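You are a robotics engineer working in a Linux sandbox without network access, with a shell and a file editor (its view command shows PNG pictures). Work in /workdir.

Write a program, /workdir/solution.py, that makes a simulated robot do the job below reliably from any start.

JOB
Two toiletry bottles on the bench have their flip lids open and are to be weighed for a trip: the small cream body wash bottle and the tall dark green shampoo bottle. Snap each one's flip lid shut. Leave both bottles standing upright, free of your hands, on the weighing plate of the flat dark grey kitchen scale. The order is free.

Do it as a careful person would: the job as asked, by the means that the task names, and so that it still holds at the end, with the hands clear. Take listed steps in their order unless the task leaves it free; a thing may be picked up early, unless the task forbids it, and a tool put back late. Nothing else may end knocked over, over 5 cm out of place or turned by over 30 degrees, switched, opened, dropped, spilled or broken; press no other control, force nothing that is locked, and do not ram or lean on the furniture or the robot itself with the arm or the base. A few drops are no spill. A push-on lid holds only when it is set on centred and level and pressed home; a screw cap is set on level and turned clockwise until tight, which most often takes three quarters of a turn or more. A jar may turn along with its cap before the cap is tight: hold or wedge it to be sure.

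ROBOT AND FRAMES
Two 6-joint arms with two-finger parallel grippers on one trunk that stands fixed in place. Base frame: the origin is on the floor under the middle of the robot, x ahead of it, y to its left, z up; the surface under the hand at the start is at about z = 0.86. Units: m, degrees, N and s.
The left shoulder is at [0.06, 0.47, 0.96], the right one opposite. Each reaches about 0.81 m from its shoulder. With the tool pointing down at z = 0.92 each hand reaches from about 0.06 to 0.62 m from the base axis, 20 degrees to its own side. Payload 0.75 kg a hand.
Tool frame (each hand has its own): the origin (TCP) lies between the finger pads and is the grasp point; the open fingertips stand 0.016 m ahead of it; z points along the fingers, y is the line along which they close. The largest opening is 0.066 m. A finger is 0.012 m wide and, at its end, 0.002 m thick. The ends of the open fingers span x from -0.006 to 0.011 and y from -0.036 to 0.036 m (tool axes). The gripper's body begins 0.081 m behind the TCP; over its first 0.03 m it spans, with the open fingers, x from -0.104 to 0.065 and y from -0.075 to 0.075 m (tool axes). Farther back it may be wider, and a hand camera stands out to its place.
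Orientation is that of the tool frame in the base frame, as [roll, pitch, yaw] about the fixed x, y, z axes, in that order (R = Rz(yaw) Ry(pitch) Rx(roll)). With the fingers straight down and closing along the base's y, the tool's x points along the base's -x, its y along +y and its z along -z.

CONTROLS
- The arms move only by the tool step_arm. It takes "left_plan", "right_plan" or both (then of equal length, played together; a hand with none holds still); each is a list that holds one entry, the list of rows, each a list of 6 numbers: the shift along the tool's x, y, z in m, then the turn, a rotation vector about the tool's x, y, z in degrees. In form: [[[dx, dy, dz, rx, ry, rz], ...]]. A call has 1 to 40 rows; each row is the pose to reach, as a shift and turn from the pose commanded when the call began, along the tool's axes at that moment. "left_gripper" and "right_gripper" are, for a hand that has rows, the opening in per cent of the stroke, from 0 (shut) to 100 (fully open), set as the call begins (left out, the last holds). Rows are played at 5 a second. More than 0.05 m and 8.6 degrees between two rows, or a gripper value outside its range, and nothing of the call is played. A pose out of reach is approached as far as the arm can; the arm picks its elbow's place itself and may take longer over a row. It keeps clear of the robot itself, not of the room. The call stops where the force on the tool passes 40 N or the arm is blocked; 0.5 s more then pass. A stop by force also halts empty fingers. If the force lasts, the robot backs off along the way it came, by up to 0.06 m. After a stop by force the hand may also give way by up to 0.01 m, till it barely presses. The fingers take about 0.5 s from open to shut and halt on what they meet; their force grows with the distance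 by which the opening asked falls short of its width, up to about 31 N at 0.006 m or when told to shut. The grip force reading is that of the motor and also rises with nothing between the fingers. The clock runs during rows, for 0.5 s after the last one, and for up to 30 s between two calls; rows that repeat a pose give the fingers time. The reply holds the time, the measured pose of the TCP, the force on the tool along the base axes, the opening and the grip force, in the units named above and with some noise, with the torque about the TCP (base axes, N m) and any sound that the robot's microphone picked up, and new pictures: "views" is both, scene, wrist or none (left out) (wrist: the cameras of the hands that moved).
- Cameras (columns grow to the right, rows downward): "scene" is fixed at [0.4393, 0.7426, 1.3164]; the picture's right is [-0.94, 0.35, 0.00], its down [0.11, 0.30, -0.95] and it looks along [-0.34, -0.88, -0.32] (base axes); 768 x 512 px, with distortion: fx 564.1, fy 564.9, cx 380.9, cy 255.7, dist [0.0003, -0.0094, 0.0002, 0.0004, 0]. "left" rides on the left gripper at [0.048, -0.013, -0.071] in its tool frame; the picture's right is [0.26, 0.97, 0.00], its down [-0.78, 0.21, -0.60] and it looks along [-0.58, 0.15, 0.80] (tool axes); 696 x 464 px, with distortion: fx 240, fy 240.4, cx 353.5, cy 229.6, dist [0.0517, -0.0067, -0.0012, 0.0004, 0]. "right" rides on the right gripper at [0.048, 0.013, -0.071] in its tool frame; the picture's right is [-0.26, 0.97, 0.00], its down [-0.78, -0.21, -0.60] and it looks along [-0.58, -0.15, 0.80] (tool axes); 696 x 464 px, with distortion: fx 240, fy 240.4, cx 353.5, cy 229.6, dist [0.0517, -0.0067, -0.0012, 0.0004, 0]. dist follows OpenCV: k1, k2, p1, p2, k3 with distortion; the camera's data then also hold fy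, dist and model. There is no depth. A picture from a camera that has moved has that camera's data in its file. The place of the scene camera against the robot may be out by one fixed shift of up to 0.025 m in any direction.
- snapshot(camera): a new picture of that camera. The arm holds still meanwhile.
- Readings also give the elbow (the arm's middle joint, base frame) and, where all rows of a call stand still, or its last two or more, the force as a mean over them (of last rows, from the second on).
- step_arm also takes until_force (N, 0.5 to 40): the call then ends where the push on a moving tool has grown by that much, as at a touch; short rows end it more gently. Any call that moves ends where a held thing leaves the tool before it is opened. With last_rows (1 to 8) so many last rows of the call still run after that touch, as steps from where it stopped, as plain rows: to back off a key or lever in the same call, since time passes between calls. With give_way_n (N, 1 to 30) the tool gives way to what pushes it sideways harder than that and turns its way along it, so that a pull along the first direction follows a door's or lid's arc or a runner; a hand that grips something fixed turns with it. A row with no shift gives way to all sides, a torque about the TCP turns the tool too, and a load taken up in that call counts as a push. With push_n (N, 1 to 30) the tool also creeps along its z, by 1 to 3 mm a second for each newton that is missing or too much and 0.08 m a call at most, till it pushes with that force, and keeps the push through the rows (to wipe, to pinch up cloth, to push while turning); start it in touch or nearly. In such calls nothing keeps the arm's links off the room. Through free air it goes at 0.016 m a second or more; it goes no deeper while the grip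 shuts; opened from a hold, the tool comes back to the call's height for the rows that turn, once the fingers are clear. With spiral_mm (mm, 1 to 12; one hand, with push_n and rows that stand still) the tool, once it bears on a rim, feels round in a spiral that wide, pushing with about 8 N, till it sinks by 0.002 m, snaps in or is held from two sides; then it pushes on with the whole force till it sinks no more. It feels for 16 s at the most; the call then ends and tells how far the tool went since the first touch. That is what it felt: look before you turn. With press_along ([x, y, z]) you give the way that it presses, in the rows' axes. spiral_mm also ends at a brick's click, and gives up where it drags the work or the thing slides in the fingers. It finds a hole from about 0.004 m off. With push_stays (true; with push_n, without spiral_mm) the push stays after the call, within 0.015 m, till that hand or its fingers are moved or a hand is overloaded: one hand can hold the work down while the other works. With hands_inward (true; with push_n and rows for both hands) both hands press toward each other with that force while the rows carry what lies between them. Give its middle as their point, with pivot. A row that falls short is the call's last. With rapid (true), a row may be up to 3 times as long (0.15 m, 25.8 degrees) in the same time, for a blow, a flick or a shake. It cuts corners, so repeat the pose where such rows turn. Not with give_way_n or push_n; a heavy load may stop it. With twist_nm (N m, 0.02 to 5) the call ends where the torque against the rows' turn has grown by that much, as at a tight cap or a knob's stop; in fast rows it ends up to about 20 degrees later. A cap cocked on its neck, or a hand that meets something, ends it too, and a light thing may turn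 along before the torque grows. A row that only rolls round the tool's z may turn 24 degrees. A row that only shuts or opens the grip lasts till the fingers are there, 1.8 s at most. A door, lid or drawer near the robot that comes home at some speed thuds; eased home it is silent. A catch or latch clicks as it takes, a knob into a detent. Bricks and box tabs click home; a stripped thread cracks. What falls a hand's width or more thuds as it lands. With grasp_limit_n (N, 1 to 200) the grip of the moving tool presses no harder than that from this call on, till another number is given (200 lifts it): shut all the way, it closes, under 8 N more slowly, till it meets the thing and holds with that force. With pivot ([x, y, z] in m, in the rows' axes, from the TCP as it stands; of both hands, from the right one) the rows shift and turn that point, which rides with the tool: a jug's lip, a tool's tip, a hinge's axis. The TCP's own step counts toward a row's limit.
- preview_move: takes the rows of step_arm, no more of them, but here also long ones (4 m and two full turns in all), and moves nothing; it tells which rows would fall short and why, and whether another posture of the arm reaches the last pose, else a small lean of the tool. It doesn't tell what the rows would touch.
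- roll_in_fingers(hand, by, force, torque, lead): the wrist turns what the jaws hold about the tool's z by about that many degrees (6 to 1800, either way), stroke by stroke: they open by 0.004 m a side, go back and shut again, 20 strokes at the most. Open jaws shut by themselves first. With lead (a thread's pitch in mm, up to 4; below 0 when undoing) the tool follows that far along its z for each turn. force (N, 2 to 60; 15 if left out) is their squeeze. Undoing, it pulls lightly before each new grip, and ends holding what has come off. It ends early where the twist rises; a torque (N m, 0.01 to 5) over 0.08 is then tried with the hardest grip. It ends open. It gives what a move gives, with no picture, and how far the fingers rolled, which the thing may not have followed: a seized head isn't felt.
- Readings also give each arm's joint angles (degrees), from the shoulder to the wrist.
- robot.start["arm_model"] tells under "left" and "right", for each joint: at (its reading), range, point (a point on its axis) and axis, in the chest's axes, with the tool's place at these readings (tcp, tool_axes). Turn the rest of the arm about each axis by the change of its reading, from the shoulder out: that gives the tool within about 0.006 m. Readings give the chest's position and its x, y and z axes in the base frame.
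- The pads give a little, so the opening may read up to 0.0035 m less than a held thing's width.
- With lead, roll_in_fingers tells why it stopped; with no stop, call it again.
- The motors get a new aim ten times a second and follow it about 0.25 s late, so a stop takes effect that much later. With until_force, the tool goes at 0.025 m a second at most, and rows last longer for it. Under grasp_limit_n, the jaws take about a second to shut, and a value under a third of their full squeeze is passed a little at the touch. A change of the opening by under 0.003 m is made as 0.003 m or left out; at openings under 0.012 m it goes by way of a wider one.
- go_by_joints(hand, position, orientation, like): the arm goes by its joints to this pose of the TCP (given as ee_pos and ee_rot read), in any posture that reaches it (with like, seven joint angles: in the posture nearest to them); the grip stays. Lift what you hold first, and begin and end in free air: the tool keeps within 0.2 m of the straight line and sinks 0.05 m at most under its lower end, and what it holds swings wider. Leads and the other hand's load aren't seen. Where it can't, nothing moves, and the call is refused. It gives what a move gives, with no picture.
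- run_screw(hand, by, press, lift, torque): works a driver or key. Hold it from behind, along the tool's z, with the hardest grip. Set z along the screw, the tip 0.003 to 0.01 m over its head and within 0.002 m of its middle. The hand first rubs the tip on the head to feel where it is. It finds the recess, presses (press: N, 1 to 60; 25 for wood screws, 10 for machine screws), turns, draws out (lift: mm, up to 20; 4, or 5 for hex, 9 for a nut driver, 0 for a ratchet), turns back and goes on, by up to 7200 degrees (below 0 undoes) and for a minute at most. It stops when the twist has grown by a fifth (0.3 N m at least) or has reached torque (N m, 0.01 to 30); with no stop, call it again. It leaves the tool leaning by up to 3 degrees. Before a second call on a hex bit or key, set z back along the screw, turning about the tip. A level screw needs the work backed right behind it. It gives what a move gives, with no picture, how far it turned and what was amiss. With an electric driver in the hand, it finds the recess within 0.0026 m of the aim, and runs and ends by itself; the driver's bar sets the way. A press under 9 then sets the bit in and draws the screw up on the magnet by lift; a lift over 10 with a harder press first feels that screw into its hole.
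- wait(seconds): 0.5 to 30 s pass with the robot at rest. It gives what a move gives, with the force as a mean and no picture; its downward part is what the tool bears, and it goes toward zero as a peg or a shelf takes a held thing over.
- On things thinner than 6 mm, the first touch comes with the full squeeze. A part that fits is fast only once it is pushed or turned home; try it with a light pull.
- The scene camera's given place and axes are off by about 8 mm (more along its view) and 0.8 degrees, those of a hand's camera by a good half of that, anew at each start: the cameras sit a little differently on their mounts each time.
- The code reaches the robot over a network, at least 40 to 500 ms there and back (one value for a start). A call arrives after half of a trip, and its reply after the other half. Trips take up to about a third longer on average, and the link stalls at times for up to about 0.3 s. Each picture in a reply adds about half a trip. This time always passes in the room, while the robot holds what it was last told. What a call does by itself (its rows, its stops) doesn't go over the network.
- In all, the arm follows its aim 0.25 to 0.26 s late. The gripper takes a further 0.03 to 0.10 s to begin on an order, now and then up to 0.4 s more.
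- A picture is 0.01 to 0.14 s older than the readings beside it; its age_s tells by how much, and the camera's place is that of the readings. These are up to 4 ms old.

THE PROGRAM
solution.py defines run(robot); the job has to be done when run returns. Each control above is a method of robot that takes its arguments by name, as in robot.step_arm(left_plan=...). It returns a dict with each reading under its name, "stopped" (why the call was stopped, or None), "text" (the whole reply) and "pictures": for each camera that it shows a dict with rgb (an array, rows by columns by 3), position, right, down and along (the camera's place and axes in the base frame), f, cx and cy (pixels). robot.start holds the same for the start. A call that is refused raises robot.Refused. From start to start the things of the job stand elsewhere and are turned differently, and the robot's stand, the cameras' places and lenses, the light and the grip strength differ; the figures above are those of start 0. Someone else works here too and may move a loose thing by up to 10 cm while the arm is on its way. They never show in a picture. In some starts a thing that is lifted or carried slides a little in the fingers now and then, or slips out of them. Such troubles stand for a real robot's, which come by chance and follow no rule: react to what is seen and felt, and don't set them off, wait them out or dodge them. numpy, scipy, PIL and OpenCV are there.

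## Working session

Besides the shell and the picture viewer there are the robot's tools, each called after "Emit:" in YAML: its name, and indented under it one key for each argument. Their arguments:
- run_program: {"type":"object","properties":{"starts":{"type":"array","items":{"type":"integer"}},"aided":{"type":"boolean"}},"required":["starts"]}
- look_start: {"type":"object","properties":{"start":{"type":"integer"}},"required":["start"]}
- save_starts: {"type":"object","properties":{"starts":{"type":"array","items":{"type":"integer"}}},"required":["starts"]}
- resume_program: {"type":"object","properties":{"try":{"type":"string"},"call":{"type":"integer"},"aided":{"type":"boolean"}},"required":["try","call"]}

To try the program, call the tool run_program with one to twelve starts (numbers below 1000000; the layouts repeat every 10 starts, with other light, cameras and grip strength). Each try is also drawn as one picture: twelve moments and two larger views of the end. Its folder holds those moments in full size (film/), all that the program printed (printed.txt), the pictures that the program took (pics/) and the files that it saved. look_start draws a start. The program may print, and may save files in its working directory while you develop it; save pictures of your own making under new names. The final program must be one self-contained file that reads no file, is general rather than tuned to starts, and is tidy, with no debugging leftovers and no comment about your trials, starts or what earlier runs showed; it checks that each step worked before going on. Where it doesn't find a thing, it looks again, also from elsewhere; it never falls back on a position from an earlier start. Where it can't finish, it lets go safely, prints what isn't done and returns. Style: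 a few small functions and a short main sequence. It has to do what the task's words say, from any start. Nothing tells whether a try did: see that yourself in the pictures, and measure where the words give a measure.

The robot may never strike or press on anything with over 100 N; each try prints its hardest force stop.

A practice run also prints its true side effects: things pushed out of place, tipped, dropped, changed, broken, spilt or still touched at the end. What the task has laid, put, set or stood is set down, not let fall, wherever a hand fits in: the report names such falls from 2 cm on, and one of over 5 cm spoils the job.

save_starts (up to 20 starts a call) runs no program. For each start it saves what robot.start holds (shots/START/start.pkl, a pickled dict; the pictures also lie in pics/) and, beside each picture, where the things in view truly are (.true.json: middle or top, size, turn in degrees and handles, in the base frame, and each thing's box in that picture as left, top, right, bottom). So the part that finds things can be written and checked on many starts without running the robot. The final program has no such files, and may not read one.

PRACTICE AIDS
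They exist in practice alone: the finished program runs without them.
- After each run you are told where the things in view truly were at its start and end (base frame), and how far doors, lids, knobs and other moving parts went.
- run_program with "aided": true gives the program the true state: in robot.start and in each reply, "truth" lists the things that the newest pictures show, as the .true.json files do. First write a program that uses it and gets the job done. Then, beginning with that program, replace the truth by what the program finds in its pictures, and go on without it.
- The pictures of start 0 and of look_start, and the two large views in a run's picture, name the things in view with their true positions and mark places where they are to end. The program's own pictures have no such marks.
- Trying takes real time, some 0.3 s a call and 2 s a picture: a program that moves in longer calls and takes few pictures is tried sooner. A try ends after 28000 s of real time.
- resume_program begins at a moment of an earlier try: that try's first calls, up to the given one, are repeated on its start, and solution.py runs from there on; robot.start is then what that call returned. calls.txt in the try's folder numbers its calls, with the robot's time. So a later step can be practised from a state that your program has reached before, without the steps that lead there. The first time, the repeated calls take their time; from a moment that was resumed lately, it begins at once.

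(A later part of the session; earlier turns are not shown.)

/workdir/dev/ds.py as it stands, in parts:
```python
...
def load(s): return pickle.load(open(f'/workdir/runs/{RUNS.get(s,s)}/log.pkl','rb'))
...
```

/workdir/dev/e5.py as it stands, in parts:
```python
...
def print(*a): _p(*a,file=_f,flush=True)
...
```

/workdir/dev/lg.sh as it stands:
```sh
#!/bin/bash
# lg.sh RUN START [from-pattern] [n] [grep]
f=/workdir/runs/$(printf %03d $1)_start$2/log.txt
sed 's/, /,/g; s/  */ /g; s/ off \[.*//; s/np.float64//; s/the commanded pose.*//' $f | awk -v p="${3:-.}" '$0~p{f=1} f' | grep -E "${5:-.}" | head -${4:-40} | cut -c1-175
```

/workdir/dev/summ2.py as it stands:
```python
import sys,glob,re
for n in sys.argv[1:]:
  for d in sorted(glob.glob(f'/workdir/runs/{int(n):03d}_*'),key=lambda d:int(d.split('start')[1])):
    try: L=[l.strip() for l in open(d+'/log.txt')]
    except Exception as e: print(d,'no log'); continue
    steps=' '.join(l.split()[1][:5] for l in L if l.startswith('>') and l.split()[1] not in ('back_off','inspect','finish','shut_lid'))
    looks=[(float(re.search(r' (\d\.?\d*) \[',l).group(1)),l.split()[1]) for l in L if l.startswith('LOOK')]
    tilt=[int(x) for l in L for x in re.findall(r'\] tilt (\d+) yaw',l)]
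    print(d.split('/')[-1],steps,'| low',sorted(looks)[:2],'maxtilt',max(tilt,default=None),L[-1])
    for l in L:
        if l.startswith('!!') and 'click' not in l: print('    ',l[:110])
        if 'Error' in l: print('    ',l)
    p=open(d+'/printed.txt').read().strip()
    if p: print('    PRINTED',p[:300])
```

Emit:
run_program:
  starts: [121,117,118,124,125,126,127,128,129,130]
  aided: true

```text
start 121: the program ran to its end; ended at 456 s after 222 calls; force stops 0; side effects: none; picture: runs/018_start121/film.png
truly, at the start (base frame, m): body wash bottle flip lid middle [0.353, 0.393, 1.002], turned to 110.0 degrees (shut 0.0, open 150.0); body wash bottle middle [0.331, 0.402, 0.923], turned -111.0 degrees; kitchen scale pan top [0.4, 0.122, 0.878], turned 180.0 degrees; shampoo bottle flip lid middle [0.341, -0.058, 1.072], turned to 110.0 degrees (shut 0.0, open 150.0); shampoo bottle middle [0.365, -0.058, 0.958], turned 89.0 degrees; kitchen scale tare button middle [0.345, 0.226, 0.879], slid to -0.0 (shut 0.0, open 0.002); kitchen scale middle [0.4, 0.14, 0.869], turned 180.0 degrees; clothespin middle [0.533, -0.321, 0.869], turned -89.0 degrees; clothespin jaw middle [0.553, -0.322, 0.869], turned to -0.0 degrees (shut 0.0, open 14.0); clothespin middle [0.561, -0.325, 0.869], turned -88.0 degrees; clothespin jaw middle [0.581, -0.317, 0.869], turned to -0.0 degrees (shut 0.0, open 14.0); clothespin middle [0.589, -0.32, 0.869], turned -87.0 degrees; clothespin jaw middle [0.609, -0.32, 0.869], turned to -0.0 degrees (shut 0.0, open 14.0); peg tray middle [0.58, -0.275, 0.872], turned -90.0 degrees
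truly, at the end (base frame, m): body wash bottle flip lid middle [0.353, 0.393, 1.002], turned to 110.0 degrees (shut 0.0, open 150.0); body wash bottle middle [0.331, 0.402, 0.923], turned -111.0 degrees; kitchen scale pan top [0.4, 0.122, 0.878], turned 180.0 degrees; shampoo bottle flip lid middle [0.371, 0.093, 1.079], turned to -0.0 degrees (shut 0.0, open 150.0); shampoo bottle middle [0.37, 0.092, 0.976], turned 115.0 degrees; kitchen scale tare button middle [0.345, 0.226, 0.879], slid to -0.0 (shut 0.0, open 0.002); kitchen scale middle [0.4, 0.14, 0.869], turned 180.0 degrees
truly, parts that move: body wash bottle flip lid turns from 0 (shut) to 150 (open) degrees: 110 at the start, 110 to 110 on the way, 110 at the end; shampoo bottle flip lid turns from 0 (shut) to 150 (open) degrees: 110 at the start, 0 to 110 on the way, -0 at the end; kitchen scale tare button slides from 0 (shut) to 2 (open) mm: -0 at the start, -0 to -0 on the way, -0 at the end; clothespin jaw turns from 0 (shut) to 14 (open) degrees: -0 at the start, -0 to -0 on the way, -0 at the end; clothespin jaw turns from 0 (shut) to 14 (open) degrees: -0 at the start, -0 to -0 on the way, -0 at the end; clothespin jaw turns from 0 (shut) to 14 (open) degrees: -0 at the start, -0 to -0 on the way, -0 at the end; clothespin jaw turns from 0 (shut) to 14 (open) degrees: -0 at the start, -0 to -0 on the way, -0 at the end; clothespin jaw turns from 0 (shut) to 14 (open) degrees: -0 at the start, -0 to -0 on the way, -0 at the end
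SLIP shampoo -0.009

start 117: the program ran to its end; ended at 225 s after 124 calls; force stops 0; side effects: none; picture: runs/018_start117/film.png
truly, at the start (base frame, m): body wash bottle flip lid middle [0.454, 0.334, 1.002], turned to 110.0 degrees (shut 0.0, open 150.0); body wash bottle middle [0.443, 0.312, 0.923], turned -26.0 degrees; kitchen scale pan top [0.45, 0.072, 0.878], turned 180.0 degrees; shampoo bottle flip lid middle [0.474, -0.036, 1.072], turned to 110.0 degrees (shut 0.0, open 150.0); shampoo bottle middle [0.473, -0.06, 0.958], turned -2.0 degrees; kitchen scale tare button middle [0.395, 0.176, 0.879], slid to -0.0 (shut 0.0, open 0.002); kitchen scale middle [0.45, 0.09, 0.869], turned 180.0 degrees; clothespin middle [0.583, -0.371, 0.869], turned -89.0 degrees; clothespin jaw middle [0.603, -0.372, 0.869], turned to -0.0 degrees (shut 0.0, open 14.0); clothespin middle [0.611, -0.375, 0.869], turned -88.0 degrees; clothespin middle [0.583, -0.28, 0.869], turned -86.0 degrees
truly, at the end (base frame, m): body wash bottle flip lid middle [0.454, 0.334, 1.002], turned to 110.0 degrees (shut 0.0, open 150.0); body wash bottle middle [0.443, 0.312, 0.923], turned -26.0 degrees; kitchen scale pan top [0.45, 0.072, 0.878], turned -180.0 degrees; shampoo bottle flip lid middle [0.421, 0.043, 1.079], turned to 0.0 degrees (shut 0.0, open 150.0); shampoo bottle middle [0.421, 0.044, 0.976], turned -14.0 degrees; kitchen scale tare button middle [0.395, 0.176, 0.879], slid to -0.0 (shut 0.0, open 0.002)
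truly, parts that move: body wash bottle flip lid turns from 0 (shut) to 150 (open) degrees: 110 at the start, 110 to 110 on the way, 110 at the end; shampoo bottle flip lid turns from 0 (shut) to 150 (open) degrees: 110 at the start, -0 to 110 on the way, 0 at the end; kitchen scale tare button slides from 0 (shut) to 2 (open) mm: -0 at the start, -0 to -0 on the way, -0 at the end; clothespin jaw turns from 0 (shut) to 14 (open) degrees: -0 at the start, -0 to -0 on the way, -0 at the end; middle bench drawer slides from 0 (shut) to 360 (open) mm: 0 at the start, 0 to 0 on the way, 0 at the end; clothespin jaw turns from 0 (shut) to 14 (open) degrees: -0 at the start, -0 to -0 on the way, -0 at the end; clothespin jaw turns from 0 (shut) to 14 (open) degrees: -0 at the start, -0 to -0 on the way, -0 at the end; clothespin jaw turns from 0 (shut) to 14 (open) degrees: -0 at the start, -0 to -0 on the way, -0 at the end
SLIP shampoo -0.024

start 118: the program ran to its end; ended at 262 s after 154 calls; force stops 0; side effects: none; picture: runs/018_start118/film.png
truly, at the start (base frame, m): body wash bottle flip lid middle [0.459, 0.1, 1.002], turned to 110.0 degrees (shut 0.0, open 150.0); body wash bottle middle [0.469, 0.122, 0.923], turned 154.0 degrees; kitchen scale pan top [0.5, -0.128, 0.878], turned 180.0 degrees; shampoo bottle flip lid middle [0.464, -0.315, 1.072], turned to 110.0 degrees (shut 0.0, open 150.0); shampoo bottle middle [0.467, -0.291, 0.958], turned 174.0 degrees; kitchen scale tare button middle [0.445, -0.024, 0.879], slid to -0.0 (shut 0.0, open 0.002); kitchen scale middle [0.5, -0.11, 0.869], turned 180.0 degrees
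truly, at the end (base frame, m): body wash bottle flip lid middle [0.474, -0.102, 1.009], turned to -0.0 degrees (shut 0.0, open 150.0); body wash bottle middle [0.474, -0.103, 0.941], turned -168.0 degrees; kitchen scale pan top [0.5, -0.128, 0.878], turned 180.0 degrees; shampoo bottle flip lid middle [0.464, -0.315, 1.072], turned to 110.0 degrees (shut 0.0, open 150.0); shampoo bottle middle [0.467, -0.291, 0.958], turned 174.0 degrees
truly, parts that move: body wash bottle flip lid turns from 0 (shut) to 150 (open) degrees: 110 at the start, -0 to 110 on the way, -0 at the end; shampoo bottle flip lid turns from 0 (shut) to 150 (open) degrees: 110 at the start, 110 to 110 on the way, 110 at the end; kitchen scale tare button slides from 0 (shut) to 2 (open) mm: -0 at the start, -0 to -0 on the way, -0 at the end; middle bench drawer slides from 0 (shut) to 360 (open) mm: 0 at the start, 0 to 0 on the way, 0 at the end; clothespin jaw turns from 0 (shut) to 14 (open) degrees: -0 at the start, -0 to -0 on the way, -0 at the end; clothespin jaw turns from 0 (shut) to 14 (open) degrees: -0 at the start, -0 to -0 on the way, -0 at the end; clothespin jaw turns from 0 (shut) to 14 (open) degrees: -0 at the start, -0 to -0 on the way, -0 at the end
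SLIP body wash 0.004

start 124: the program ran to its end; ended at 254 s after 146 calls; force stops 0; side effects: none; picture: runs/018_start124/film.png
truly, at the start (base frame, m): body wash bottle flip lid middle [0.322, 0.362, 1.002], turned to 110.0 degrees (shut 0.0, open 150.0); body wash bottle middle [0.315, 0.339, 0.923], turned -17.0 degrees; kitchen scale pan top [0.35, 0.022, 0.878], turned 180.0 degrees; shampoo bottle flip lid middle [0.355, -0.142, 1.072], turned to 110.0 degrees (shut 0.0, open 150.0); shampoo bottle middle [0.359, -0.166, 0.958], turned 10.0 degrees; kitchen scale tare button middle [0.295, 0.126, 0.879], slid to -0.0 (shut 0.0, open 0.002); clothespin jaw middle [0.475, -0.418, 0.869], turned to -0.0 degrees (shut 0.0, open 14.0); clothespin middle [0.483, -0.421, 0.869], turned -89.0 degrees; clothespin jaw middle [0.503, -0.422, 0.869], turned to -0.0 degrees (shut 0.0, open 14.0); clothespin middle [0.511, -0.425, 0.869], turned -88.0 degrees; clothespin jaw middle [0.475, -0.327, 0.869], turned to -0.0 degrees (shut 0.0, open 14.0); clothespin middle [0.483, -0.33, 0.869], turned -86.0 degrees; clothespin jaw middle [0.531, -0.417, 0.869], turned to -0.0 degrees (shut 0.0, open 14.0); clothespin middle [0.539, -0.42, 0.869], turned -87.0 degrees; clothespin jaw middle [0.503, -0.322, 0.869], turned to -0.0 degrees (shut 0.0, open 14.0); peg tray middle [0.53, -0.375, 0.872], turned -90.0 degrees
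truly, at the end (base frame, m): body wash bottle flip lid middle [0.322, 0.362, 1.002], turned to 110.0 degrees (shut 0.0, open 150.0); body wash bottle middle [0.315, 0.339, 0.923], turned -17.0 degrees; kitchen scale pan top [0.35, 0.022, 0.878], turned -180.0 degrees; shampoo bottle flip lid middle [0.376, -0.006, 1.079], turned to 0.0 degrees (shut 0.0, open 150.0); shampoo bottle middle [0.377, -0.006, 0.976], turned -14.0 degrees; kitchen scale tare button middle [0.295, 0.126, 0.879], slid to -0.0 (shut 0.0, open 0.002)
truly, parts that move: body wash bottle flip lid turns from 0 (shut) to 150 (open) degrees: 110 at the start, 110 to 110 on the way, 110 at the end; shampoo bottle flip lid turns from 0 (shut) to 150 (open) degrees: 110 at the start, -0 to 110 on the way, 0 at the end; kitchen scale tare button slides from 0 (shut) to 2 (open) mm: -0 at the start, -0 to -0 on the way, -0 at the end; clothespin jaw turns from 0 (shut) to 14 (open) degrees: -0 at the start, -0 to -0 on the way, -0 at the end; clothespin jaw turns from 0 (shut) to 14 (open) degrees: -0 at the start, -0 to -0 on the way, -0 at the end; clothespin jaw turns from 0 (shut) to 14 (open) degrees: -0 at the start, -0 to -0 on the way, -0 at the end; clothespin jaw turns from 0 (shut) to 14 (open) degrees: -0 at the start, -0 to -0 on the way, -0 at the end; clothespin jaw turns from 0 (shut) to 14 (open) degrees: -0 at the start, -0 to -0 on the way, -0 at the end
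SLIP shampoo 0.011

start 125: the program ran to its end; ended at 466 s after 185 calls; force stops 0; side effects: none; picture: runs/018_start125/film.png
truly, at the start (base frame, m): body wash bottle flip lid middle [0.471, 0.261, 1.002], turned to 110.0 degrees (shut 0.0, open 150.0); body wash bottle middle [0.447, 0.256, 0.923], turned -79.0 degrees; kitchen scale pan top [0.4, 0.072, 0.878], turned 180.0 degrees; shampoo bottle flip lid middle [0.299, -0.214, 1.072], turned to 110.0 degrees (shut 0.0, open 150.0); shampoo bottle middle [0.321, -0.204, 0.958], turned 115.0 degrees; kitchen scale tare button middle [0.345, 0.176, 0.879], slid to -0.0 (shut 0.0, open 0.002); kitchen scale middle [0.4, 0.09, 0.869], turned 180.0 degrees; clothespin jaw middle [0.525, -0.368, 0.869], turned to -0.0 degrees (shut 0.0, open 14.0); clothespin middle [0.533, -0.371, 0.869], turned -89.0 degrees; clothespin jaw middle [0.553, -0.372, 0.869], turned to -0.0 degrees (shut 0.0, open 14.0); clothespin middle [0.561, -0.375, 0.869], turned -88.0 degrees; clothespin jaw middle [0.525, -0.277, 0.869], turned to -0.0 degrees (shut 0.0, open 14.0); clothespin jaw middle [0.581, -0.367, 0.869], turned to -0.0 degrees (shut 0.0, open 14.0); clothespin middle [0.533, -0.28, 0.869], turned -86.0 degrees; clothespin middle [0.589, -0.37, 0.869], turned -87.0 degrees; peg tray middle [0.58, -0.325, 0.872], turned -90.0 degrees
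truly, at the end (base frame, m): body wash bottle flip lid middle [0.471, 0.261, 1.002], turned to 110.0 degrees (shut 0.0, open 150.0); body wash bottle middle [0.447, 0.256, 0.923], turned -79.0 degrees; kitchen scale pan top [0.4, 0.072, 0.878], turned 180.0 degrees; shampoo bottle flip lid middle [0.376, 0.048, 1.079], turned to -0.0 degrees (shut 0.0, open 150.0); shampoo bottle middle [0.376, 0.047, 0.976], turned -179.0 degrees; kitchen scale tare button middle [0.345, 0.176, 0.879], slid to -0.0 (shut 0.0, open 0.002)
truly, parts that move: body wash bottle flip lid turns from 0 (shut) to 150 (open) degrees: 110 at the start, 110 to 110 on the way, 110 at the end; shampoo bottle flip lid turns from 0 (shut) to 150 (open) degrees: 110 at the start, -0 to 110 on the way, -0 at the end; kitchen scale tare button slides from 0 (shut) to 2 (open) mm: -0 at the start, -0 to -0 on the way, -0 at the end; clothespin jaw turns from 0 (shut) to 14 (open) degrees: -0 at the start, -0 to -0 on the way, -0 at the end; clothespin jaw turns from 0 (shut) to 14 (open) degrees: -0 at the start, -0 to -0 on the way, -0 at the end; clothespin jaw turns from 0 (shut) to 14 (open) degrees: -0 at the start, -0 to -0 on the way, -0 at the end; clothespin jaw turns from 0 (shut) to 14 (open) degrees: -0 at the start, -0 to -0 on the way, -0 at the end; clothespin jaw turns from 0 (shut) to 14 (open) degrees: -0 at the start, -0 to -0 on the way, -0 at the end
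SLIP shampoo -0.019

start 126: the program ran to its end; ended at 259 s after 94 calls; force stops 0; side effects: bottle tipped; picture: runs/018_start126/film.png
truly, at the start (base frame, m): body wash bottle flip lid middle [0.524, 0.271, 1.002], turned to 110.0 degrees (shut 0.0, open 150.0); body wash bottle middle [0.527, 0.295, 0.923], turned 173.0 degrees; kitchen scale pan top [0.55, 0.022, 0.878], turned 180.0 degrees; shampoo bottle flip lid middle [0.608, -0.28, 1.072], turned to 110.0 degrees (shut 0.0, open 150.0); shampoo bottle middle [0.595, -0.3, 0.958], turned -33.0 degrees
truly, at the end (base frame, m): body wash bottle flip lid middle [0.616, 0.025, 0.897], turned to 0.0 degrees (shut 0.0, open 150.0); body wash bottle middle [0.589, 0.087, 0.897], turned -157.0 degrees; kitchen scale pan top [0.55, 0.022, 0.878], turned -180.0 degrees; shampoo bottle flip lid middle [0.608, -0.28, 1.072], turned to 110.0 degrees (shut 0.0, open 150.0); shampoo bottle middle [0.595, -0.3, 0.958], turned -33.0 degrees
truly, parts that move: body wash bottle flip lid turns from 0 (shut) to 150 (open) degrees: 110 at the start, -0 to 110 on the way, 0 at the end; shampoo bottle flip lid turns from 0 (shut) to 150 (open) degrees: 110 at the start, 110 to 110 on the way, 110 at the end; kitchen scale tare button slides from 0 (shut) to 2 (open) mm: -0 at the start, -0 to -0 on the way, -0 at the end; clothespin jaw turns from 0 (shut) to 14 (open) degrees: -0 at the start, -0 to -0 on the way, -0 at the end; clothespin jaw turns from 0 (shut) to 14 (open) degrees: -0 at the start, -0 to -0 on the way, -0 at the end; clothespin jaw turns from 0 (shut) to 14 (open) degrees: -0 at the start, -0 to -0 on the way, -0 at the end; clothespin jaw turns from 0 (shut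) to 14 (open) degrees: -0 at the start, -0 to -0 on the way, -0 at the end; clothespin jaw turns from 0 (shut) to 14 (open) degrees: -0 at the start, -0 to -0 on the way, -0 at the end
SLIP body wash 0.007
solution.py:762: UserWarning: Gimbal lock detected. Setting third angle to zero since it is not possible to uniquely determine all angles.
  axes, planned = choose(arm, bottle), bottle.pose
Not done: test (row 1 steps farther than a row can; nothing moved)

start 127: the program ran to its end; ended at 375 s after 168 calls; force stops 0; side effects: none; picture: runs/018_start127/film.png
truly, at the start (base frame, m): body wash bottle flip lid middle [0.454, 0.334, 1.002], turned to 110.0 degrees (shut 0.0, open 150.0); body wash bottle middle [0.443, 0.312, 0.923], turned -26.0 degrees; kitchen scale pan top [0.45, 0.072, 0.878], turned 180.0 degrees; shampoo bottle flip lid middle [0.474, -0.036, 1.072], turned to 110.0 degrees (shut 0.0, open 150.0); shampoo bottle middle [0.473, -0.06, 0.958], turned -2.0 degrees; kitchen scale tare button middle [0.395, 0.176, 0.879], slid to -0.0 (shut 0.0, open 0.002); clothespin jaw middle [0.575, -0.368, 0.869], turned to -0.0 degrees (shut 0.0, open 14.0); clothespin middle [0.583, -0.371, 0.869], turned -89.0 degrees; kitchen scale middle [0.45, 0.09, 0.869], turned 180.0 degrees; clothespin jaw middle [0.603, -0.372, 0.869], turned to -0.0 degrees (shut 0.0, open 14.0); clothespin middle [0.611, -0.375, 0.869], turned -88.0 degrees; clothespin jaw middle [0.575, -0.277, 0.869], turned to -0.0 degrees (shut 0.0, open 14.0); clothespin middle [0.583, -0.28, 0.869], turned -86.0 degrees
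truly, at the end (base frame, m): body wash bottle flip lid middle [0.454, 0.334, 1.002], turned to 110.0 degrees (shut 0.0, open 150.0); body wash bottle middle [0.443, 0.312, 0.923], turned -26.0 degrees; kitchen scale pan top [0.45, 0.072, 0.878], turned -180.0 degrees; shampoo bottle flip lid middle [0.424, 0.049, 1.079], turned to 0.0 degrees (shut 0.0, open 150.0); shampoo bottle middle [0.424, 0.05, 0.976], turned -2.0 degrees; kitchen scale tare button middle [0.395, 0.176, 0.879], slid to -0.0 (shut 0.0, open 0.002)
truly, parts that move: body wash bottle flip lid turns from 0 (shut) to 150 (open) degrees: 110 at the start, 110 to 110 on the way, 110 at the end; shampoo bottle flip lid turns from 0 (shut) to 150 (open) degrees: 110 at the start, 0 to 110 on the way, 0 at the end; kitchen scale tare button slides from 0 (shut) to 2 (open) mm: -0 at the start, -0 to -0 on the way, -0 at the end; clothespin jaw turns from 0 (shut) to 14 (open) degrees: -0 at the start, -0 to -0 on the way, -0 at the end; clothespin jaw turns from 0 (shut) to 14 (open) degrees: -0 at the start, -0 to -0 on the way, -0 at the end; clothespin jaw turns from 0 (shut) to 14 (open) degrees: -0 at the start, -0 to -0 on the way, -0 at the end; middle bench drawer slides from 0 (shut) to 360 (open) mm: 0 at the start, 0 to 0 on the way, 0 at the end; clothespin jaw turns from 0 (shut) to 14 (open) degrees: -0 at the start, -0 to -0 on the way, -0 at the end
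SLIP shampoo 0.006

start 128: the program ran to its end; ended at 269 s after 159 calls; force stops 0; side effects: none; picture: runs/018_start128/film.png
truly, at the start (base frame, m): body wash bottle flip lid middle [0.459, 0.1, 1.002], turned to 110.0 degrees (shut 0.0, open 150.0); body wash bottle middle [0.469, 0.122, 0.923], turned 154.0 degrees; kitchen scale pan top [0.5, -0.128, 0.878], turned 180.0 degrees; shampoo bottle flip lid middle [0.464, -0.315, 1.072], turned to 110.0 degrees (shut 0.0, open 150.0); shampoo bottle middle [0.467, -0.291, 0.958], turned 174.0 degrees; kitchen scale tare button middle [0.445, -0.024, 0.879], slid to -0.0 (shut 0.0, open 0.002); kitchen scale middle [0.5, -0.11, 0.869], turned 180.0 degrees
truly, at the end (base frame, m): body wash bottle flip lid middle [0.471, -0.1, 1.009], turned to -0.0 degrees (shut 0.0, open 150.0); body wash bottle middle [0.471, -0.101, 0.941], turned -164.0 degrees; kitchen scale pan top [0.5, -0.128, 0.878], turned 180.0 degrees; shampoo bottle flip lid middle [0.464, -0.315, 1.072], turned to 110.0 degrees (shut 0.0, open 150.0); shampoo bottle middle [0.467, -0.291, 0.958], turned 174.0 degrees
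truly, parts that move: body wash bottle flip lid turns from 0 (shut) to 150 (open) degrees: 110 at the start, -0 to 110 on the way, -0 at the end; shampoo bottle flip lid turns from 0 (shut) to 150 (open) degrees: 110 at the start, 110 to 110 on the way, 110 at the end; kitchen scale tare button slides from 0 (shut) to 2 (open) mm: -0 at the start, -0 to 0.3 on the way, -0 at the end; middle bench drawer slides from 0 (shut) to 360 (open) mm: 0 at the start, 0 to 0 on the way, 0 at the end; clothespin jaw turns from 0 (shut) to 14 (open) degrees: -0 at the start, -0 to -0 on the way, -0 at the end; clothespin jaw turns from 0 (shut) to 14 (open) degrees: -0 at the start, -0 to -0 on the way, -0 at the end; clothespin jaw turns from 0 (shut) to 14 (open) degrees: -0 at the start, -0 to -0 on the way, -0 at the end
SLIP body wash 0.009

start 129: the program ran to its end; ended at 577 s after 196 calls; force stops 0; side effects: none; picture: runs/018_start129/film.png
truly, at the start (base frame, m): body wash bottle flip lid middle [0.501, 0.257, 1.002], turned to 110.0 degrees (shut 0.0, open 150.0); body wash bottle middle [0.522, 0.269, 0.923], turned 121.0 degrees; kitchen scale pan top [0.5, 0.072, 0.878], turned 180.0 degrees; shampoo bottle flip lid middle [0.512, -0.226, 1.072], turned to 110.0 degrees (shut 0.0, open 150.0); shampoo bottle middle [0.512, -0.202, 0.958], turned -180.0 degrees; clothespin jaw middle [0.625, -0.368, 0.869], turned to -0.0 degrees (shut 0.0, open 14.0)
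truly, at the end (base frame, m): body wash bottle flip lid middle [0.533, 0.097, 1.009], turned to -0.0 degrees (shut 0.0, open 150.0); body wash bottle middle [0.533, 0.097, 0.941], turned -92.0 degrees; kitchen scale pan top [0.5, 0.072, 0.878], turned -180.0 degrees; shampoo bottle flip lid middle [0.512, -0.226, 1.072], turned to 110.0 degrees (shut 0.0, open 150.0); shampoo bottle middle [0.512, -0.202, 0.958], turned -180.0 degrees; kitchen scale tare button middle [0.445, 0.176, 0.879], slid to -0.0 (shut 0.0, open 0.002)
truly, parts that move: body wash bottle flip lid turns from 0 (shut) to 150 (open) degrees: 110 at the start, -0 to 110 on the way, -0 at the end; shampoo bottle flip lid turns from 0 (shut) to 150 (open) degrees: 110 at the start, 110 to 110 on the way, 110 at the end; clothespin jaw turns from 0 (shut) to 14 (open) degrees: -0 at the start, -0 to -0 on the way, -0 at the end; kitchen scale tare button slides from 0 (shut) to 2 (open) mm: -0 at the start, -0 to -0 on the way, -0 at the end; middle bench drawer slides from 0 (shut) to 360 (open) mm: 0 at the start, 0 to 0 on the way, 0 at the end; clothespin jaw turns from 0 (shut) to 14 (open) degrees: -0 at the start, -0 to -0 on the way, -0 at the end; clothespin jaw turns from 0 (shut) to 14 (open) degrees: -0 at the start, -0 to -0 on the way, -0 at the end; clothespin jaw turns from 0 (shut) to 14 (open) degrees: -0 at the start, -0 to -0 on the way, -0 at the end
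SLIP body wash -0.035

start 130: the program ran to its end; ended at 408 s after 158 calls; force stops 0; side effects: none; picture: runs/018_start130/film.png
truly, at the start (base frame, m): body wash bottle flip lid middle [0.314, 0.333, 1.002], turned to 110.0 degrees (shut 0.0, open 150.0); body wash bottle middle [0.32, 0.31, 0.923], turned 15.0 degrees; kitchen scale pan top [0.35, 0.072, 0.878], turned 180.0 degrees; shampoo bottle flip lid middle [0.334, -0.097, 1.072], turned to 110.0 degrees (shut 0.0, open 150.0); shampoo bottle middle [0.327, -0.074, 0.958], turned -162.0 degrees; kitchen scale tare button middle [0.295, 0.176, 0.879], slid to -0.0 (shut 0.0, open 0.002); clothespin jaw middle [0.475, -0.368, 0.869], turned to -0.0 degrees (shut 0.0, open 14.0); clothespin middle [0.483, -0.371, 0.869], turned -89.0 degrees; clothespin jaw middle [0.503, -0.372, 0.869], turned to -0.0 degrees (shut 0.0, open 14.0); clothespin middle [0.511, -0.375, 0.869], turned -88.0 degrees; clothespin jaw middle [0.531, -0.367, 0.869], turned to -0.0 degrees (shut 0.0, open 14.0); clothespin jaw middle [0.475, -0.277, 0.869], turned to -0.0 degrees (shut 0.0, open 14.0); clothespin middle [0.539, -0.37, 0.869], turned -87.0 degrees; kitchen scale middle [0.35, 0.09, 0.869], turned 180.0 degrees; clothespin middle [0.483, -0.28, 0.869], turned -86.0 degrees; peg tray middle [0.53, -0.325, 0.872], turned -90.0 degrees
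truly, at the end (base frame, m): body wash bottle flip lid middle [0.383, 0.102, 1.009], turned to -0.0 degrees (shut 0.0, open 150.0); body wash bottle middle [0.383, 0.102, 0.941], turned -154.0 degrees; kitchen scale pan top [0.35, 0.072, 0.878], turned 180.0 degrees; shampoo bottle flip lid middle [0.334, -0.097, 1.072], turned to 110.0 degrees (shut 0.0, open 150.0); shampoo bottle middle [0.327, -0.074, 0.958], turned -162.0 degrees; kitchen scale tare button middle [0.295, 0.176, 0.879], slid to -0.0 (shut 0.0, open 0.002)
truly, parts that move: body wash bottle flip lid turns from 0 (shut) to 150 (open) degrees: 110 at the start, 0 to 110 on the way, -0 at the end; shampoo bottle flip lid turns from 0 (shut) to 150 (open) degrees: 110 at the start, 110 to 110 on the way, 110 at the end; kitchen scale tare button slides from 0 (shut) to 2 (open) mm: -0 at the start, -0 to -0 on the way, -0 at the end; clothespin jaw turns from 0 (shut) to 14 (open) degrees: -0 at the start, -0 to -0 on the way, -0 at the end; clothespin jaw turns from 0 (shut) to 14 (open) degrees: -0 at the start, -0 to -0 on the way, -0 at the end; clothespin jaw turns from 0 (shut) to 14 (open) degrees: -0 at the start, -0 to -0 on the way, -0 at the end; clothespin jaw turns from 0 (shut) to 14 (open) degrees: -0 at the start, -0 to -0 on the way, -0 at the end; clothespin jaw turns from 0 (shut) to 14 (open) degrees: -0 at the start, -0 to -0 on the way, -0 at the end
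SLIP body wash -0.029
```

```bash
cd /workdir/dev; python summ2.py 18 | grep -v PRINTED | cut -c1-200; ./lg.sh 18 126 "> stand_up" 30 | cut -c1-165
```

```text
018_start117 disco disco disco appro raise weigh appro trans weigh appro trans | low [(0.34, '7'), (0.39, '23')] maxtilt 1 END real 273 cpu 46
018_start118 disco disco disco appro raise weigh appro trans weigh appro trans | low [(0.16, '31'), (0.33, '30')] maxtilt 2 END real 300 cpu 43
018_start121 disco disco disco appro raise weigh appro trans find_ stand appro appro press weigh appro trans | low [(0.0, '29'), (0.0, '30')] maxtilt 90 END real 588 cpu 145
018_start124 disco disco disco appro raise weigh appro trans appro weigh appro trans | low [(0.0, '29'), (0.39, '30')] maxtilt 2 END real 345 cpu 58
     !! right 86.0 stopped in row 2 (right hand): the held thing left the tool; the commanded pose is now the measu
     !! right 151.1 stopped in row 13 (right hand): the held thing left the tool; the commanded pose is now the mea
018_start125 disco disco disco appro raise weigh appro trans find_ stand appro weigh appro trans | low [(0.0, '31'), (0.0, '32')] maxtilt 90 END real 620 cpu 151
018_start126 disco disco disco appro raise weigh appro trans find_ stand appro | low [(0.0, '28'), (0.0, '30')] maxtilt 90 END real 399 cpu 87
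solution.py:762: UserWarning: Gimbal lock detected. Setting third angle to zero since it is not possible to uniquely determine all angles.
  axes, planned = choose(arm, bottle), bottle.pose
Not done: test (row 1 steps farther than a row can; nothing moved)
018_start127 disco disco disco appro raise weigh appro trans find_ stand appro weigh appro trans | low [(0.0, '32'), (0.0, '33')] maxtilt 90 END real 536 cpu 140
018_start128 disco disco disco appro raise weigh appro trans weigh appro trans | low [(0.16, '30'), (0.39, '36')] maxtilt 3 END real 306 cpu 43
018_start129 disco disco disco appro raise weigh appro trans find_ stand appro find_ stand appro weigh appro trans | low [(0.0, '32'), (0.0, '33')] maxtilt 90 END real 783 cpu 248
     !! left 335.9 stopped in row 8 (left hand): the held thing left the tool; the commanded pose is now the measur
018_start130 disco disco disco appro raise weigh appro trans find_ stand appro weigh appro trans | low [(0.0, '28'), (0.0, '29')] maxtilt 90 END real 559 cpu 126
 > stand_up body wash
 > approach body wash
 axes swing,pitch,roll [-29.0,90.0,0.0] lean -0.0 hinge rel 0 strain 110.8
 mv l 236.2 [0.621,0.04,1.13] err [-69.2,155.0,15.2] 30.0 w 0.066 F [-1.0,1.0,3.0] 
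 mv l 237.6 [0.621,0.04,1.005] err [-69.4,153.6,130.9] 28.6 w 0.066 F [0.0,0.0,3.0] 
 search 36 body wash ((0.24),'[0.59,0.1048,0.9776] tilt [14.0,3.3] yaw 294 lid 0.0')
 LOOK 36 l body wash fallen0 0.35 [0.624,0.036,0.8995] tilt [-1.3,0.3] yaw 294 lid 0.0 | T [0.589,0.087] [0.875,0.918] tilt 90 yaw 293 lid 0.0
grip 0.066 0.066 0.0 T [0.589,0.087] [0.875,0.918] tilt 90 yaw 293 lid 0.0
mv l 254.7 [0.27,0.27,1.28] err [-1.1,-1.3,-0.9] 0.5 w 0.066 F [2.0,0.0,-9.0] 
grip 0.066 0.066 0.0 T [0.589,0.087] [0.875,0.918] tilt 90 yaw 293 lid 0.0
mv r 259.3 [0.27,-0.27,1.28] err [2.0,4.4,-0.3] 0.9 w 0.066 F [-7.0,-10.0,-22.0] 
END real 399 cpu 87
```

```bash
cd /workdir/dev; for s in 121 129; do echo == $s; ./lg.sh 18 $s "> stand_up" 400 "^ *(> [sfwp]|LOOK|grip|!!|axes)" | grep -v "LOOK.* 0 \[" | cut -c1-160 | head -30; done; for s in 125 127 130; do ./lg.sh 18 $s "> stand_up" 400 "^ *(grip|axes)" | head -3; done
```

```text
== 121
 > stand_up shampoo
 axes swing,pitch,roll [57.0,50.0,0.0] lean 0.0 hinge rel -180 strain 0.0
 LOOK 37 r shampoo fallen90 0.48 [0.3885,-0.1986,0.8944] tilt [0.9,-6.8] yaw 276 lid 0.0 | T [0.383,-0.112] [0.855,0.932] tilt 90 yaw 274 lid 0.0
 LOOK 38 r shampoo fallen90 0.47 [0.3884,-0.1984,0.894] tilt [0.9,-8.0] yaw 275 lid 0.0 | T [0.383,-0.112] [0.855,0.932] tilt 90 yaw 274 lid 0.0
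 LOOK 39 r shampoo fallen90 0.46 [0.388,-0.199,0.8937] tilt [0.8,-8.0] yaw 275 lid 0.0 | T [0.383,-0.112] [0.855,0.932] tilt 90 yaw 274 lid 0.0
 LOOK 40 r shampoo fallen90 0.42 [0.3876,-0.1991,0.8935] tilt [0.9,-8.6] yaw 275 lid 0.0 | T [0.383,-0.112] [0.855,0.932] tilt 90 yaw 274 lid 0.0
 LOOK 41 r shampoo fallen90 0.44 [0.3874,-0.1991,0.8937] tilt [0.8,-9.0] yaw 275 lid 0.0 | T [0.383,-0.112] [0.855,0.932] tilt 90 yaw 274 lid 0.0
 grip 0 0.0315 5.6 T [0.386,-0.111] [0.855,0.932] tilt 90 yaw 273 lid 0.2
 grip 0.066 0.066 0.1 T [0.386,-0.077] [0.86,1.057] tilt 0 yaw 188 lid 10.3
 LOOK 42 r shampoo 0.42 [0.381,-0.0685,1.0563] tilt [0.3,0.1] yaw 187 lid 11.3 | T [0.386,-0.077] [0.86,1.057] tilt 0 yaw 188 lid 10.3
 LOOK 43 r shampoo 0.45 [0.383,-0.0696,1.0558] tilt [1.2,-1.1] yaw 189 lid 12.6 | T [0.386,-0.077] [0.86,1.057] tilt 0 yaw 188 lid 10.3
 > shut_lid shampoo
 axes swing,pitch,roll [55.0,50.0,15.0] lean 10.0 hinge rel 82 strain 0.0
 LOOK 44 r shampoo 0.44 [0.381,-0.0679,1.0572] tilt [0.5,0.7] yaw 190 lid 11.0 | T [0.386,-0.077] [0.86,1.057] tilt 0 yaw 188 lid 10.3
 LOOK 45 r shampoo 0.47 [0.381,-0.0678,1.0568] tilt [0.5,0.7] yaw 191 lid 9.7 | T [0.386,-0.077] [0.86,1.057] tilt 0 yaw 188 lid 10.3
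 LOOK 46 r shampoo 0.46 [0.3812,-0.0677,1.0569] tilt [0.3,0.6] yaw 191 lid 10.1 | T [0.386,-0.077] [0.86,1.057] tilt 0 yaw 188 lid 10.3
 > press_lid shampoo
 !! right 380.3 None ['heard: click'] [4.6,4.2,6.9]
 grip 0.066 0.066 0.1 T [0.386,-0.077] [0.86,1.057] tilt 0 yaw 188 lid 0.0
 LOOK 47 r shampoo 0.44 [0.3814,-0.0691,1.0581] tilt [0.8,0.4] yaw 190 lid 0.0 | T [0.386,-0.077] [0.86,1.057] tilt 0 yaw 188 lid 0.0
 > weigh shampoo
 LOOK 48 r scale 0.54 [0.3935,0.1518,0.8767] tilt [-1.2,0.6] yaw 91 lid 110.0 | T [0.4,0.14] yaw 90
 LOOK 49 r scale 0.5 [0.3958,0.1511,0.8756] tilt [-0.2,0.2] yaw 91 lid 110.0 | T [0.4,0.14] yaw 90
 axes swing,pitch,roll [-7.0,42.0,0.0] lean 0.0 hinge rel 146 strain 0.0
 LOOK 51 r shampoo 0.49 [0.3858,-0.0681,1.0569] tilt [0.4,-0.3] yaw 189 lid 2.0 | T [0.386,-0.077] [0.86,1.057] tilt 0 yaw 188 lid 0.0
 LOOK 52 r shampoo 0.52 [0.385,-0.0683,1.0577] tilt [0.2,-0.3] yaw 189 lid 0.8 | T [0.386,-0.077] [0.86,1.057] tilt 0 yaw 188 lid 0.0
 LOOK 53 r shampoo 0.52 [0.3843,-0.0686,1.0574] tilt [0.3,-0.3] yaw 187 lid 0.8 | T [0.386,-0.077] [0.86,1.057] tilt 0 yaw 188 lid 0.0
 LOOK 54 r shampoo 0.51 [0.3839,-0.069,1.0577] tilt [0.1,0.1] yaw 185 lid 0.9 | T [0.386,-0.077] [0.86,1.057] tilt 0 yaw 188 lid 0.0
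 LOOK 55 r shampoo 0.47 [0.3844,-0.0687,1.0572] tilt [0.1,0.1] yaw 186 lid 1.8 | T [0.386,-0.077] [0.86,1.057] tilt 0 yaw 188 lid 0.0
 grip 0 0.03 31.1 T [0.385,-0.076] [0.86,1.057] tilt 0 yaw 188 lid 0.0
== 129
 > stand_up body wash
 axes swing,pitch,roll [-128.0,55.0,-180.0] lean 0.0 hinge rel -180 strain 0.0
 LOOK 39 l body wash fallen0 0.32 [0.3453,0.2416,0.8779] tilt [1.3,0.4] yaw 223 lid 0.0 | T [0.393,0.285] [0.86,0.898] tilt 90 yaw 43 lid 0.0
 axes swing,pitch,roll [82.0,50.0,-0.0] lean -0.0 hinge rel -180 strain 0.0
 LOOK 40 l body wash fallen0 0.48 [0.3449,0.2414,0.8809] tilt [-0.8,0.0] yaw 223 lid 0.0 | T [0.393,0.285] [0.86,0.898] tilt 90 yaw 43 lid 0.0
 LOOK 41 l body wash fallen0 0.47 [0.3443,0.2407,0.8804] tilt [-0.9,0.1] yaw 223 lid 0.0 | T [0.393,0.285] [0.86,0.898] tilt 90 yaw 43 lid 0.0
 LOOK 42 l body wash fallen0 0.44 [0.3435,0.2394,0.8806] tilt [-1.2,0.0] yaw 223 lid 0.0 | T [0.393,0.285] [0.86,0.898] tilt 90 yaw 43 lid 0.0
 LOOK 43 l body wash fallen0 0.38 [0.3445,0.2421,0.8767] tilt [1.7,0.3] yaw 222 lid 0.0 | T [0.393,0.285] [0.86,0.898] tilt 90 yaw 43 lid 0.0
 LOOK 44 l body wash fallen0 0.39 [0.3424,0.2397,0.8782] tilt [-0.6,-0.8] yaw 223 lid 0.0 | T [0.393,0.285] [0.86,0.898] tilt 90 yaw 43 lid 0.0
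 grip 0 0.0305 6.6 T [0.393,0.285] [0.86,0.898] tilt 90 yaw 43 lid 0.2
 !! left 335.9 stopped in row 8 (left hand): the held thing left the tool; 
 grip 0.066 0.0659 0.1 T [0.401,0.291] [0.86,0.898] tilt 90 yaw 44 lid 0.1
 > find_fallen body wash
 LOOK 49 l body wash fallen0 0.41 [0.3523,0.2478,0.8815] tilt [-1.3,0.2] yaw 223 lid 0.0 | T [0.401,0.291] [0.86,0.898] tilt 90 yaw 44 lid 0.1
 LOOK 50 l body wash fallen0 0.32 [0.3516,0.2426,0.8779] tilt [2.5,-1.3] yaw 224 lid 0.0 | T [0.401,0.291] [0.86,0.898] tilt 90 yaw 44 lid 0.1
 > stand_up body wash
 axes swing,pitch,roll [82.0,50.0,0.0] lean 0.0 hinge rel -180 strain 0.0
 LOOK 51 l body wash fallen0 0.34 [0.404,0.2542,0.8764] tilt [2.1,-0.1] yaw 222 lid 0.0 | T [0.458,0.297] [0.858,0.9] tilt 89 yaw 43 lid 0.1
 axes swing,pitch,roll [74.0,50.0,0.0] lean -0.0 hinge rel -180 strain 0.0
 LOOK 52 l body wash fallen0 0.39 [0.4253,0.2555,0.8781] tilt [1.9,0.3] yaw 219 lid 0.0 | T [0.48,0.302] [0.86,0.898] tilt 90 yaw 41 lid 0.2
 LOOK 53 l body wash fallen0 0.38 [0.4241,0.2547,0.8789] tilt [-1.8,-2.2] yaw 220 lid 0.0 | T [0.48,0.302] [0.86,0.898] tilt 90 yaw 41 lid 0.2
 LOOK 54 l body wash fallen0 0.38 [0.4241,0.2541,0.8791] tilt [-1.4,-1.6] yaw 220 lid 0.0 | T [0.48,0.302] [0.86,0.898] tilt 90 yaw 41 lid 0.2
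 LOOK 55 l body wash fallen0 0.34 [0.4239,0.2547,0.8787] tilt [-1.6,-1.7] yaw 220 lid 0.0 | T [0.48,0.302] [0.86,0.898] tilt 90 yaw 41 lid 0.2
 LOOK 56 l body wash fallen0 0.4 [0.4261,0.2569,0.8782] tilt [-1.1,-1.5] yaw 220 lid 0.0 | T [0.48,0.302] [0.86,0.898] tilt 90 yaw 41 lid 0.2
 grip 0 0.0311 6.8 T [0.48,0.303] [0.86,0.898] tilt 90 yaw 40 lid 0.0
 grip 0.066 0.0659 0.1 T [0.538,0.353] [0.86,0.987] tilt 0 yaw 52 lid -0.0
 LOOK 58 l body wash 0.35 [0.5407,0.348,0.9759] tilt [-0.4,2.0] yaw 227 lid 10.8 | T [0.538,0.353] [0.86,0.987] tilt 0 yaw 52 lid -0.0
 LOOK 59 l body wash 0.44 [0.5372,0.3458,0.983] tilt [0.4,1.1] yaw 227 lid 0.4 | T [0.538,0.353] [0.86,0.987] tilt 0 yaw 52 lid -0.0
 > weigh body wash
 LOOK 60 l scale 0.54 [0.4964,0.0849,0.8781] tilt [-0.4,0.4] yaw 88 lid 110.0 | T [0.5,0.09] yaw 90
 axes swing,pitch,roll [48.0,50.0,0.0] lean -0.0 hinge rel -180 strain 0.0
 grip 0 0.0308 6.7 T [0.324,-0.166] [0.856,0.915] tilt 90 yaw 267 lid 0.0
 grip 0.066 0.0657 0.1 T [0.332,-0.08] [0.86,1.057] tilt 0 yaw 277 lid -0.0
 axes swing,pitch,roll [59.0,50.0,0.0] lean -0.0 hinge rel -180 strain 0.0
 grip 0 0.0307 6.8 T [0.455,-0.144] [0.856,0.914] tilt 90 yaw 89 lid -0.0
 grip 0.066 0.066 0.1 T [0.457,-0.08] [0.86,1.058] tilt 1 yaw 78 lid -0.0
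 axes swing,pitch,roll [-68.0,50.0,-0.0] lean -0.0 hinge rel -180 strain 0.0
 grip 0 0.0306 6.7 T [0.219,0.314] [0.86,0.898] tilt 90 yaw 267 lid 0.1
 grip 0.066 0.066 0.0 T [0.213,0.237] [0.86,0.987] tilt 0 yaw 257 lid -0.0
```

```bash
cd /workdir/dev; ./lg.sh 18 129 "> stand_up" 400 "^ *(> [sfwp]|mv|grip|!!|axes)" | sed 's/ lid .*//' | cut -c1-150 | head -52; python - <<'E'
import pickle,glob
s=pickle.load(open(sorted(glob.glob('/workdir/shots/*/start.pkl'))[0],'rb')); print(s['arm_model']['left']['range'], s['arm_model']['left']['at'])
E
```

```text
 > stand_up body wash
 axes swing,pitch,roll [-128.0,55.0,-180.0] lean 0.0 hinge rel -180 strain 0.0
 mv l 237.8 [0.521,0.363,1.13] err [-99.5,-20.6,23.2] 34.9 w 0.0659 F [-20.0,4.0,-16.0] 
 mv l 241.5 [0.48,0.339,0.98] err [-1.2,-0.3,0.9] 0.2 w 0.0659 F [-16.0,2.0,-2.0] 
 axes swing,pitch,roll [82.0,50.0,-0.0] lean -0.0 hinge rel -180 strain 0.0
 mv l 270.8 [0.52,0.362,1.13] err [-25.9,-15.5,-96.2] 0.3 w 0.0659 F [-28.0,3.0,-9.0] 
 mv l 276.6 [0.264,0.166,1.13] err [5.4,-2.2,-11.9] 2.7 w 0.0659 F [-4.0,16.0,-10.0] 
 mv l 280.2 [0.309,0.208,0.963] err [1.0,1.6,0.7] 0.3 w 0.0659 F [2.0,-2.0,5.0] 
 mv l 292.3 [0.322,0.221,0.928] err [-1.4,-0.3,1.5] 0.2 w 0.0659 F [0.0,-3.0,6.0] T [0.393,0.285] [0.86,0.898] tilt 90 yaw 43
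 mv l 293.5 [0.319,0.217,0.935] err [1.4,-0.0,0.5] 0.7 w 0.0659 F [1.0,3.0,-8.0] T [0.393,0.285] [0.86,0.898] tilt 90 yaw 43
 mv l 294.6 [0.322,0.221,0.928] err [-0.6,0.3,-0.5] 0.7 w 0.0659 F [1.0,-5.0,6.0] T [0.393,0.285] [0.86,0.898] tilt 90 yaw 43
 mv l 314.1 [0.334,0.231,0.907] err [-0.0,-1.4,1.5] 0.2 w 0.0659 F [2.0,-4.0,5.0] T [0.393,0.285] [0.86,0.898] tilt 90 yaw 43
 mv l 315.3 [0.33,0.227,0.913] err [1.1,-1.4,1.1] 0.7 w 0.0659 F [-0.0,2.0,-8.0] T [0.393,0.285] [0.86,0.898] tilt 90 yaw 43
 mv l 316.5 [0.334,0.231,0.907] err [-1.4,1.9,-0.8] 0.4 w 0.0659 F [0.0,-3.0,5.0] T [0.393,0.285] [0.86,0.898] tilt 90 yaw 43
 mv l 317.6 [0.33,0.227,0.913] err [1.0,-1.2,1.4] 0.4 w 0.0659 F [1.0,2.0,-9.0] T [0.393,0.285] [0.86,0.898] tilt 90 yaw 43
 mv l 318.8 [0.334,0.231,0.907] err [-0.2,1.1,0.1] 0.5 w 0.0659 F [0.0,-2.0,5.0] T [0.393,0.285] [0.86,0.898] tilt 90 yaw 43
 mv l 328.4 [0.346,0.243,0.886] err [-1.0,-0.6,-0.0] 0.5 w 0.0659 F [0.0,-4.0,6.0] T [0.393,0.285] [0.86,0.898] tilt 90 yaw 43
 grip 0 0.0305 6.6 T [0.393,0.285] [0.86,0.898] tilt 90 yaw 43
 !! left 335.9 stopped in row 8 (left hand): the held thing left the tool; 
 grip 0.066 0.0659 0.1 T [0.401,0.291] [0.86,0.898] tilt 90 yaw 44
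 mv l 340.6 [0.33,0.227,0.976] err [-1.3,0.8,3.0] 0.6 w 0.0659 F [1.0,3.0,-8.0] T [0.401,0.291] [0.86,0.898] tilt 90 yaw 44
 mv l 344.0 [0.287,0.192,1.13] err [-0.4,-1.1,-2.5] 0.3 w 0.0659 F [-4.0,15.0,-9.0] 
 mv l 347.8 [0.408,0.329,1.13] err [1.2,0.9,1.1] 0.3 w 0.0659 F [-14.0,5.0,-12.0] 
 mv l 353.2 [0.409,0.351,1.13] err [-1.1,-0.3,1.0] 0.3 w 0.0659 F [15.0,-6.0,9.0] 
 mv l 358.5 [0.421,0.37,1.13] err [1.2,-0.5,-0.3] 0.1 w 0.0659 F [-8.0,2.0,-5.0] 
 mv l 366.6 [0.414,0.316,1.13] err [-0.3,-1.2,-0.1] 0.9 w 0.0659 F [-3.0,2.0,-1.0] 
 > find_fallen body wash
 mv l 372.4 [0.28,0.347,1.184] err [-1.5,-0.8,0.1] 0.6 w 0.0659 F [9.0,-5.0,8.0] 
 mv l 386.0 [0.274,0.315,1.187] err [-0.1,1.2,-0.0] 0.2 w 0.0659 F [-7.0,3.0,-12.0] 
 > stand_up body wash
 axes swing,pitch,roll [82.0,50.0,0.0] lean 0.0 hinge rel -180 strain 0.0
 mv l 401.5 [0.272,0.165,1.13] err [-2.3,-1.8,1.1] 0.8 w 0.0659 F [-5.0,16.0,-10.0] 
 mv l 405.3 [0.316,0.208,0.963] err [0.1,1.5,0.9] 0.6 w 0.0659 F [-0.0,-3.0,6.0] 
 axes swing,pitch,roll [74.0,50.0,0.0] lean -0.0 hinge rel -180 strain 0.0
 mv l 422.5 [0.273,0.167,1.13] err [-1.8,-1.1,-0.4] 0.7 w 0.0659 F [-4.0,17.0,-10.0] 
 mv l 424.3 [0.321,0.18,1.13] err [-0.2,0.9,-0.4] 0.3 w 0.0659 F [-7.0,12.0,-8.0] 
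 mv l 428.1 [0.367,0.221,0.962] err [1.1,0.6,1.3] 0.4 w 0.0659 F [0.0,-3.0,6.0] 
 mv l 438.2 [0.403,0.235,0.926] err [0.4,0.3,0.2] 0.6 w 0.0659 F [-0.0,-2.0,7.0] T [0.48,0.302] [0.86,0.898] tilt 90 yaw 41
 mv l 447.0 [0.398,0.231,0.933] err [1.6,-1.1,2.7] 0.7 w 0.0659 F [0.0,3.0,-9.0] T [0.48,0.302] [0.86,0.898] tilt 90 yaw 41
 mv l 448.4 [0.401,0.234,0.926] err [-1.5,1.8,-1.0] 0.5 w 0.0659 F [1.0,-4.0,5.0] T [0.48,0.302] [0.86,0.898] tilt 90 yaw 41
 mv l 449.5 [0.398,0.231,0.933] err [1.4,-1.2,1.6] 0.3 w 0.0659 F [0.0,2.0,-8.0] T [0.48,0.302] [0.86,0.898] tilt 90 yaw 41
 mv l 450.7 [0.401,0.234,0.926] err [-1.1,0.6,-2.5] 0.4 w 0.0659 F [1.0,-4.0,6.0] T [0.48,0.302] [0.86,0.898] tilt 90 yaw 41
 mv l 451.9 [0.398,0.231,0.933] err [1.2,-0.4,0.7] 0.4 w 0.0659 F [-0.0,2.0,-8.0] T [0.48,0.302] [0.86,0.898] tilt 90 yaw 41
 mv l 453.0 [0.401,0.234,0.926] err [-1.0,0.5,-0.7] 0.7 w 0.0659 F [1.0,-4.0,5.0] T [0.48,0.302] [0.86,0.898] tilt 90 yaw 41
 mv l 462.9 [0.415,0.245,0.905] err [-1.1,-0.1,1.7] 0.3 w 0.0659 F [1.0,-3.0,7.0] T [0.48,0.302] [0.86,0.898] tilt 90 yaw 41
 mv l 464.0 [0.411,0.242,0.911] err [1.3,-1.1,-0.3] 0.3 w 0.0659 F [-2.0,4.0,-6.0] T [0.48,0.302] [0.86,0.898] tilt 90 yaw 41
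 mv l 465.2 [0.415,0.245,0.905] err [-1.0,0.8,-0.3] 0.2 w 0.0659 F [0.0,-4.0,5.0] T [0.48,0.302] [0.86,0.898] tilt 90 yaw 41
 mv l 474.5 [0.425,0.256,0.888] err [-0.6,0.3,0.8] 0.3 w 0.0659 F [0.0,-1.0,6.0] T [0.48,0.302] [0.86,0.898] tilt 90 yaw 41
 grip 0 0.0311 6.8 T [0.48,0.303] [0.86,0.898] tilt 90 yaw 40
 grip 0.066 0.0659 0.1 T [0.538,0.353] [0.86,0.987] tilt 0 yaw 52
 mv l 498.7 [0.553,0.359,1.054] err [-1.4,-1.2,-13.4] 0.4 w 0.0659 F [-11.0,1.0,-2.0] T [0.538,0.353] [0.86,0.987] tilt 0 yaw 52
 mv l 499.7 [0.561,0.364,1.13] err [-8.4,-7.0,-102.9] 1.5 w 0.0659 F [12.0,-2.0,4.0] 
[[-175.0, 175.0], [-104.0, 70.0], [0.0, 0.0], [2.0, 178.0], [-175.0, 175.0], [-105.0, 126.0], [-175.0, 175.0]] [48.82, -2.35, 0.0, 66.0, 0.03, 116.88, 48.7]
```

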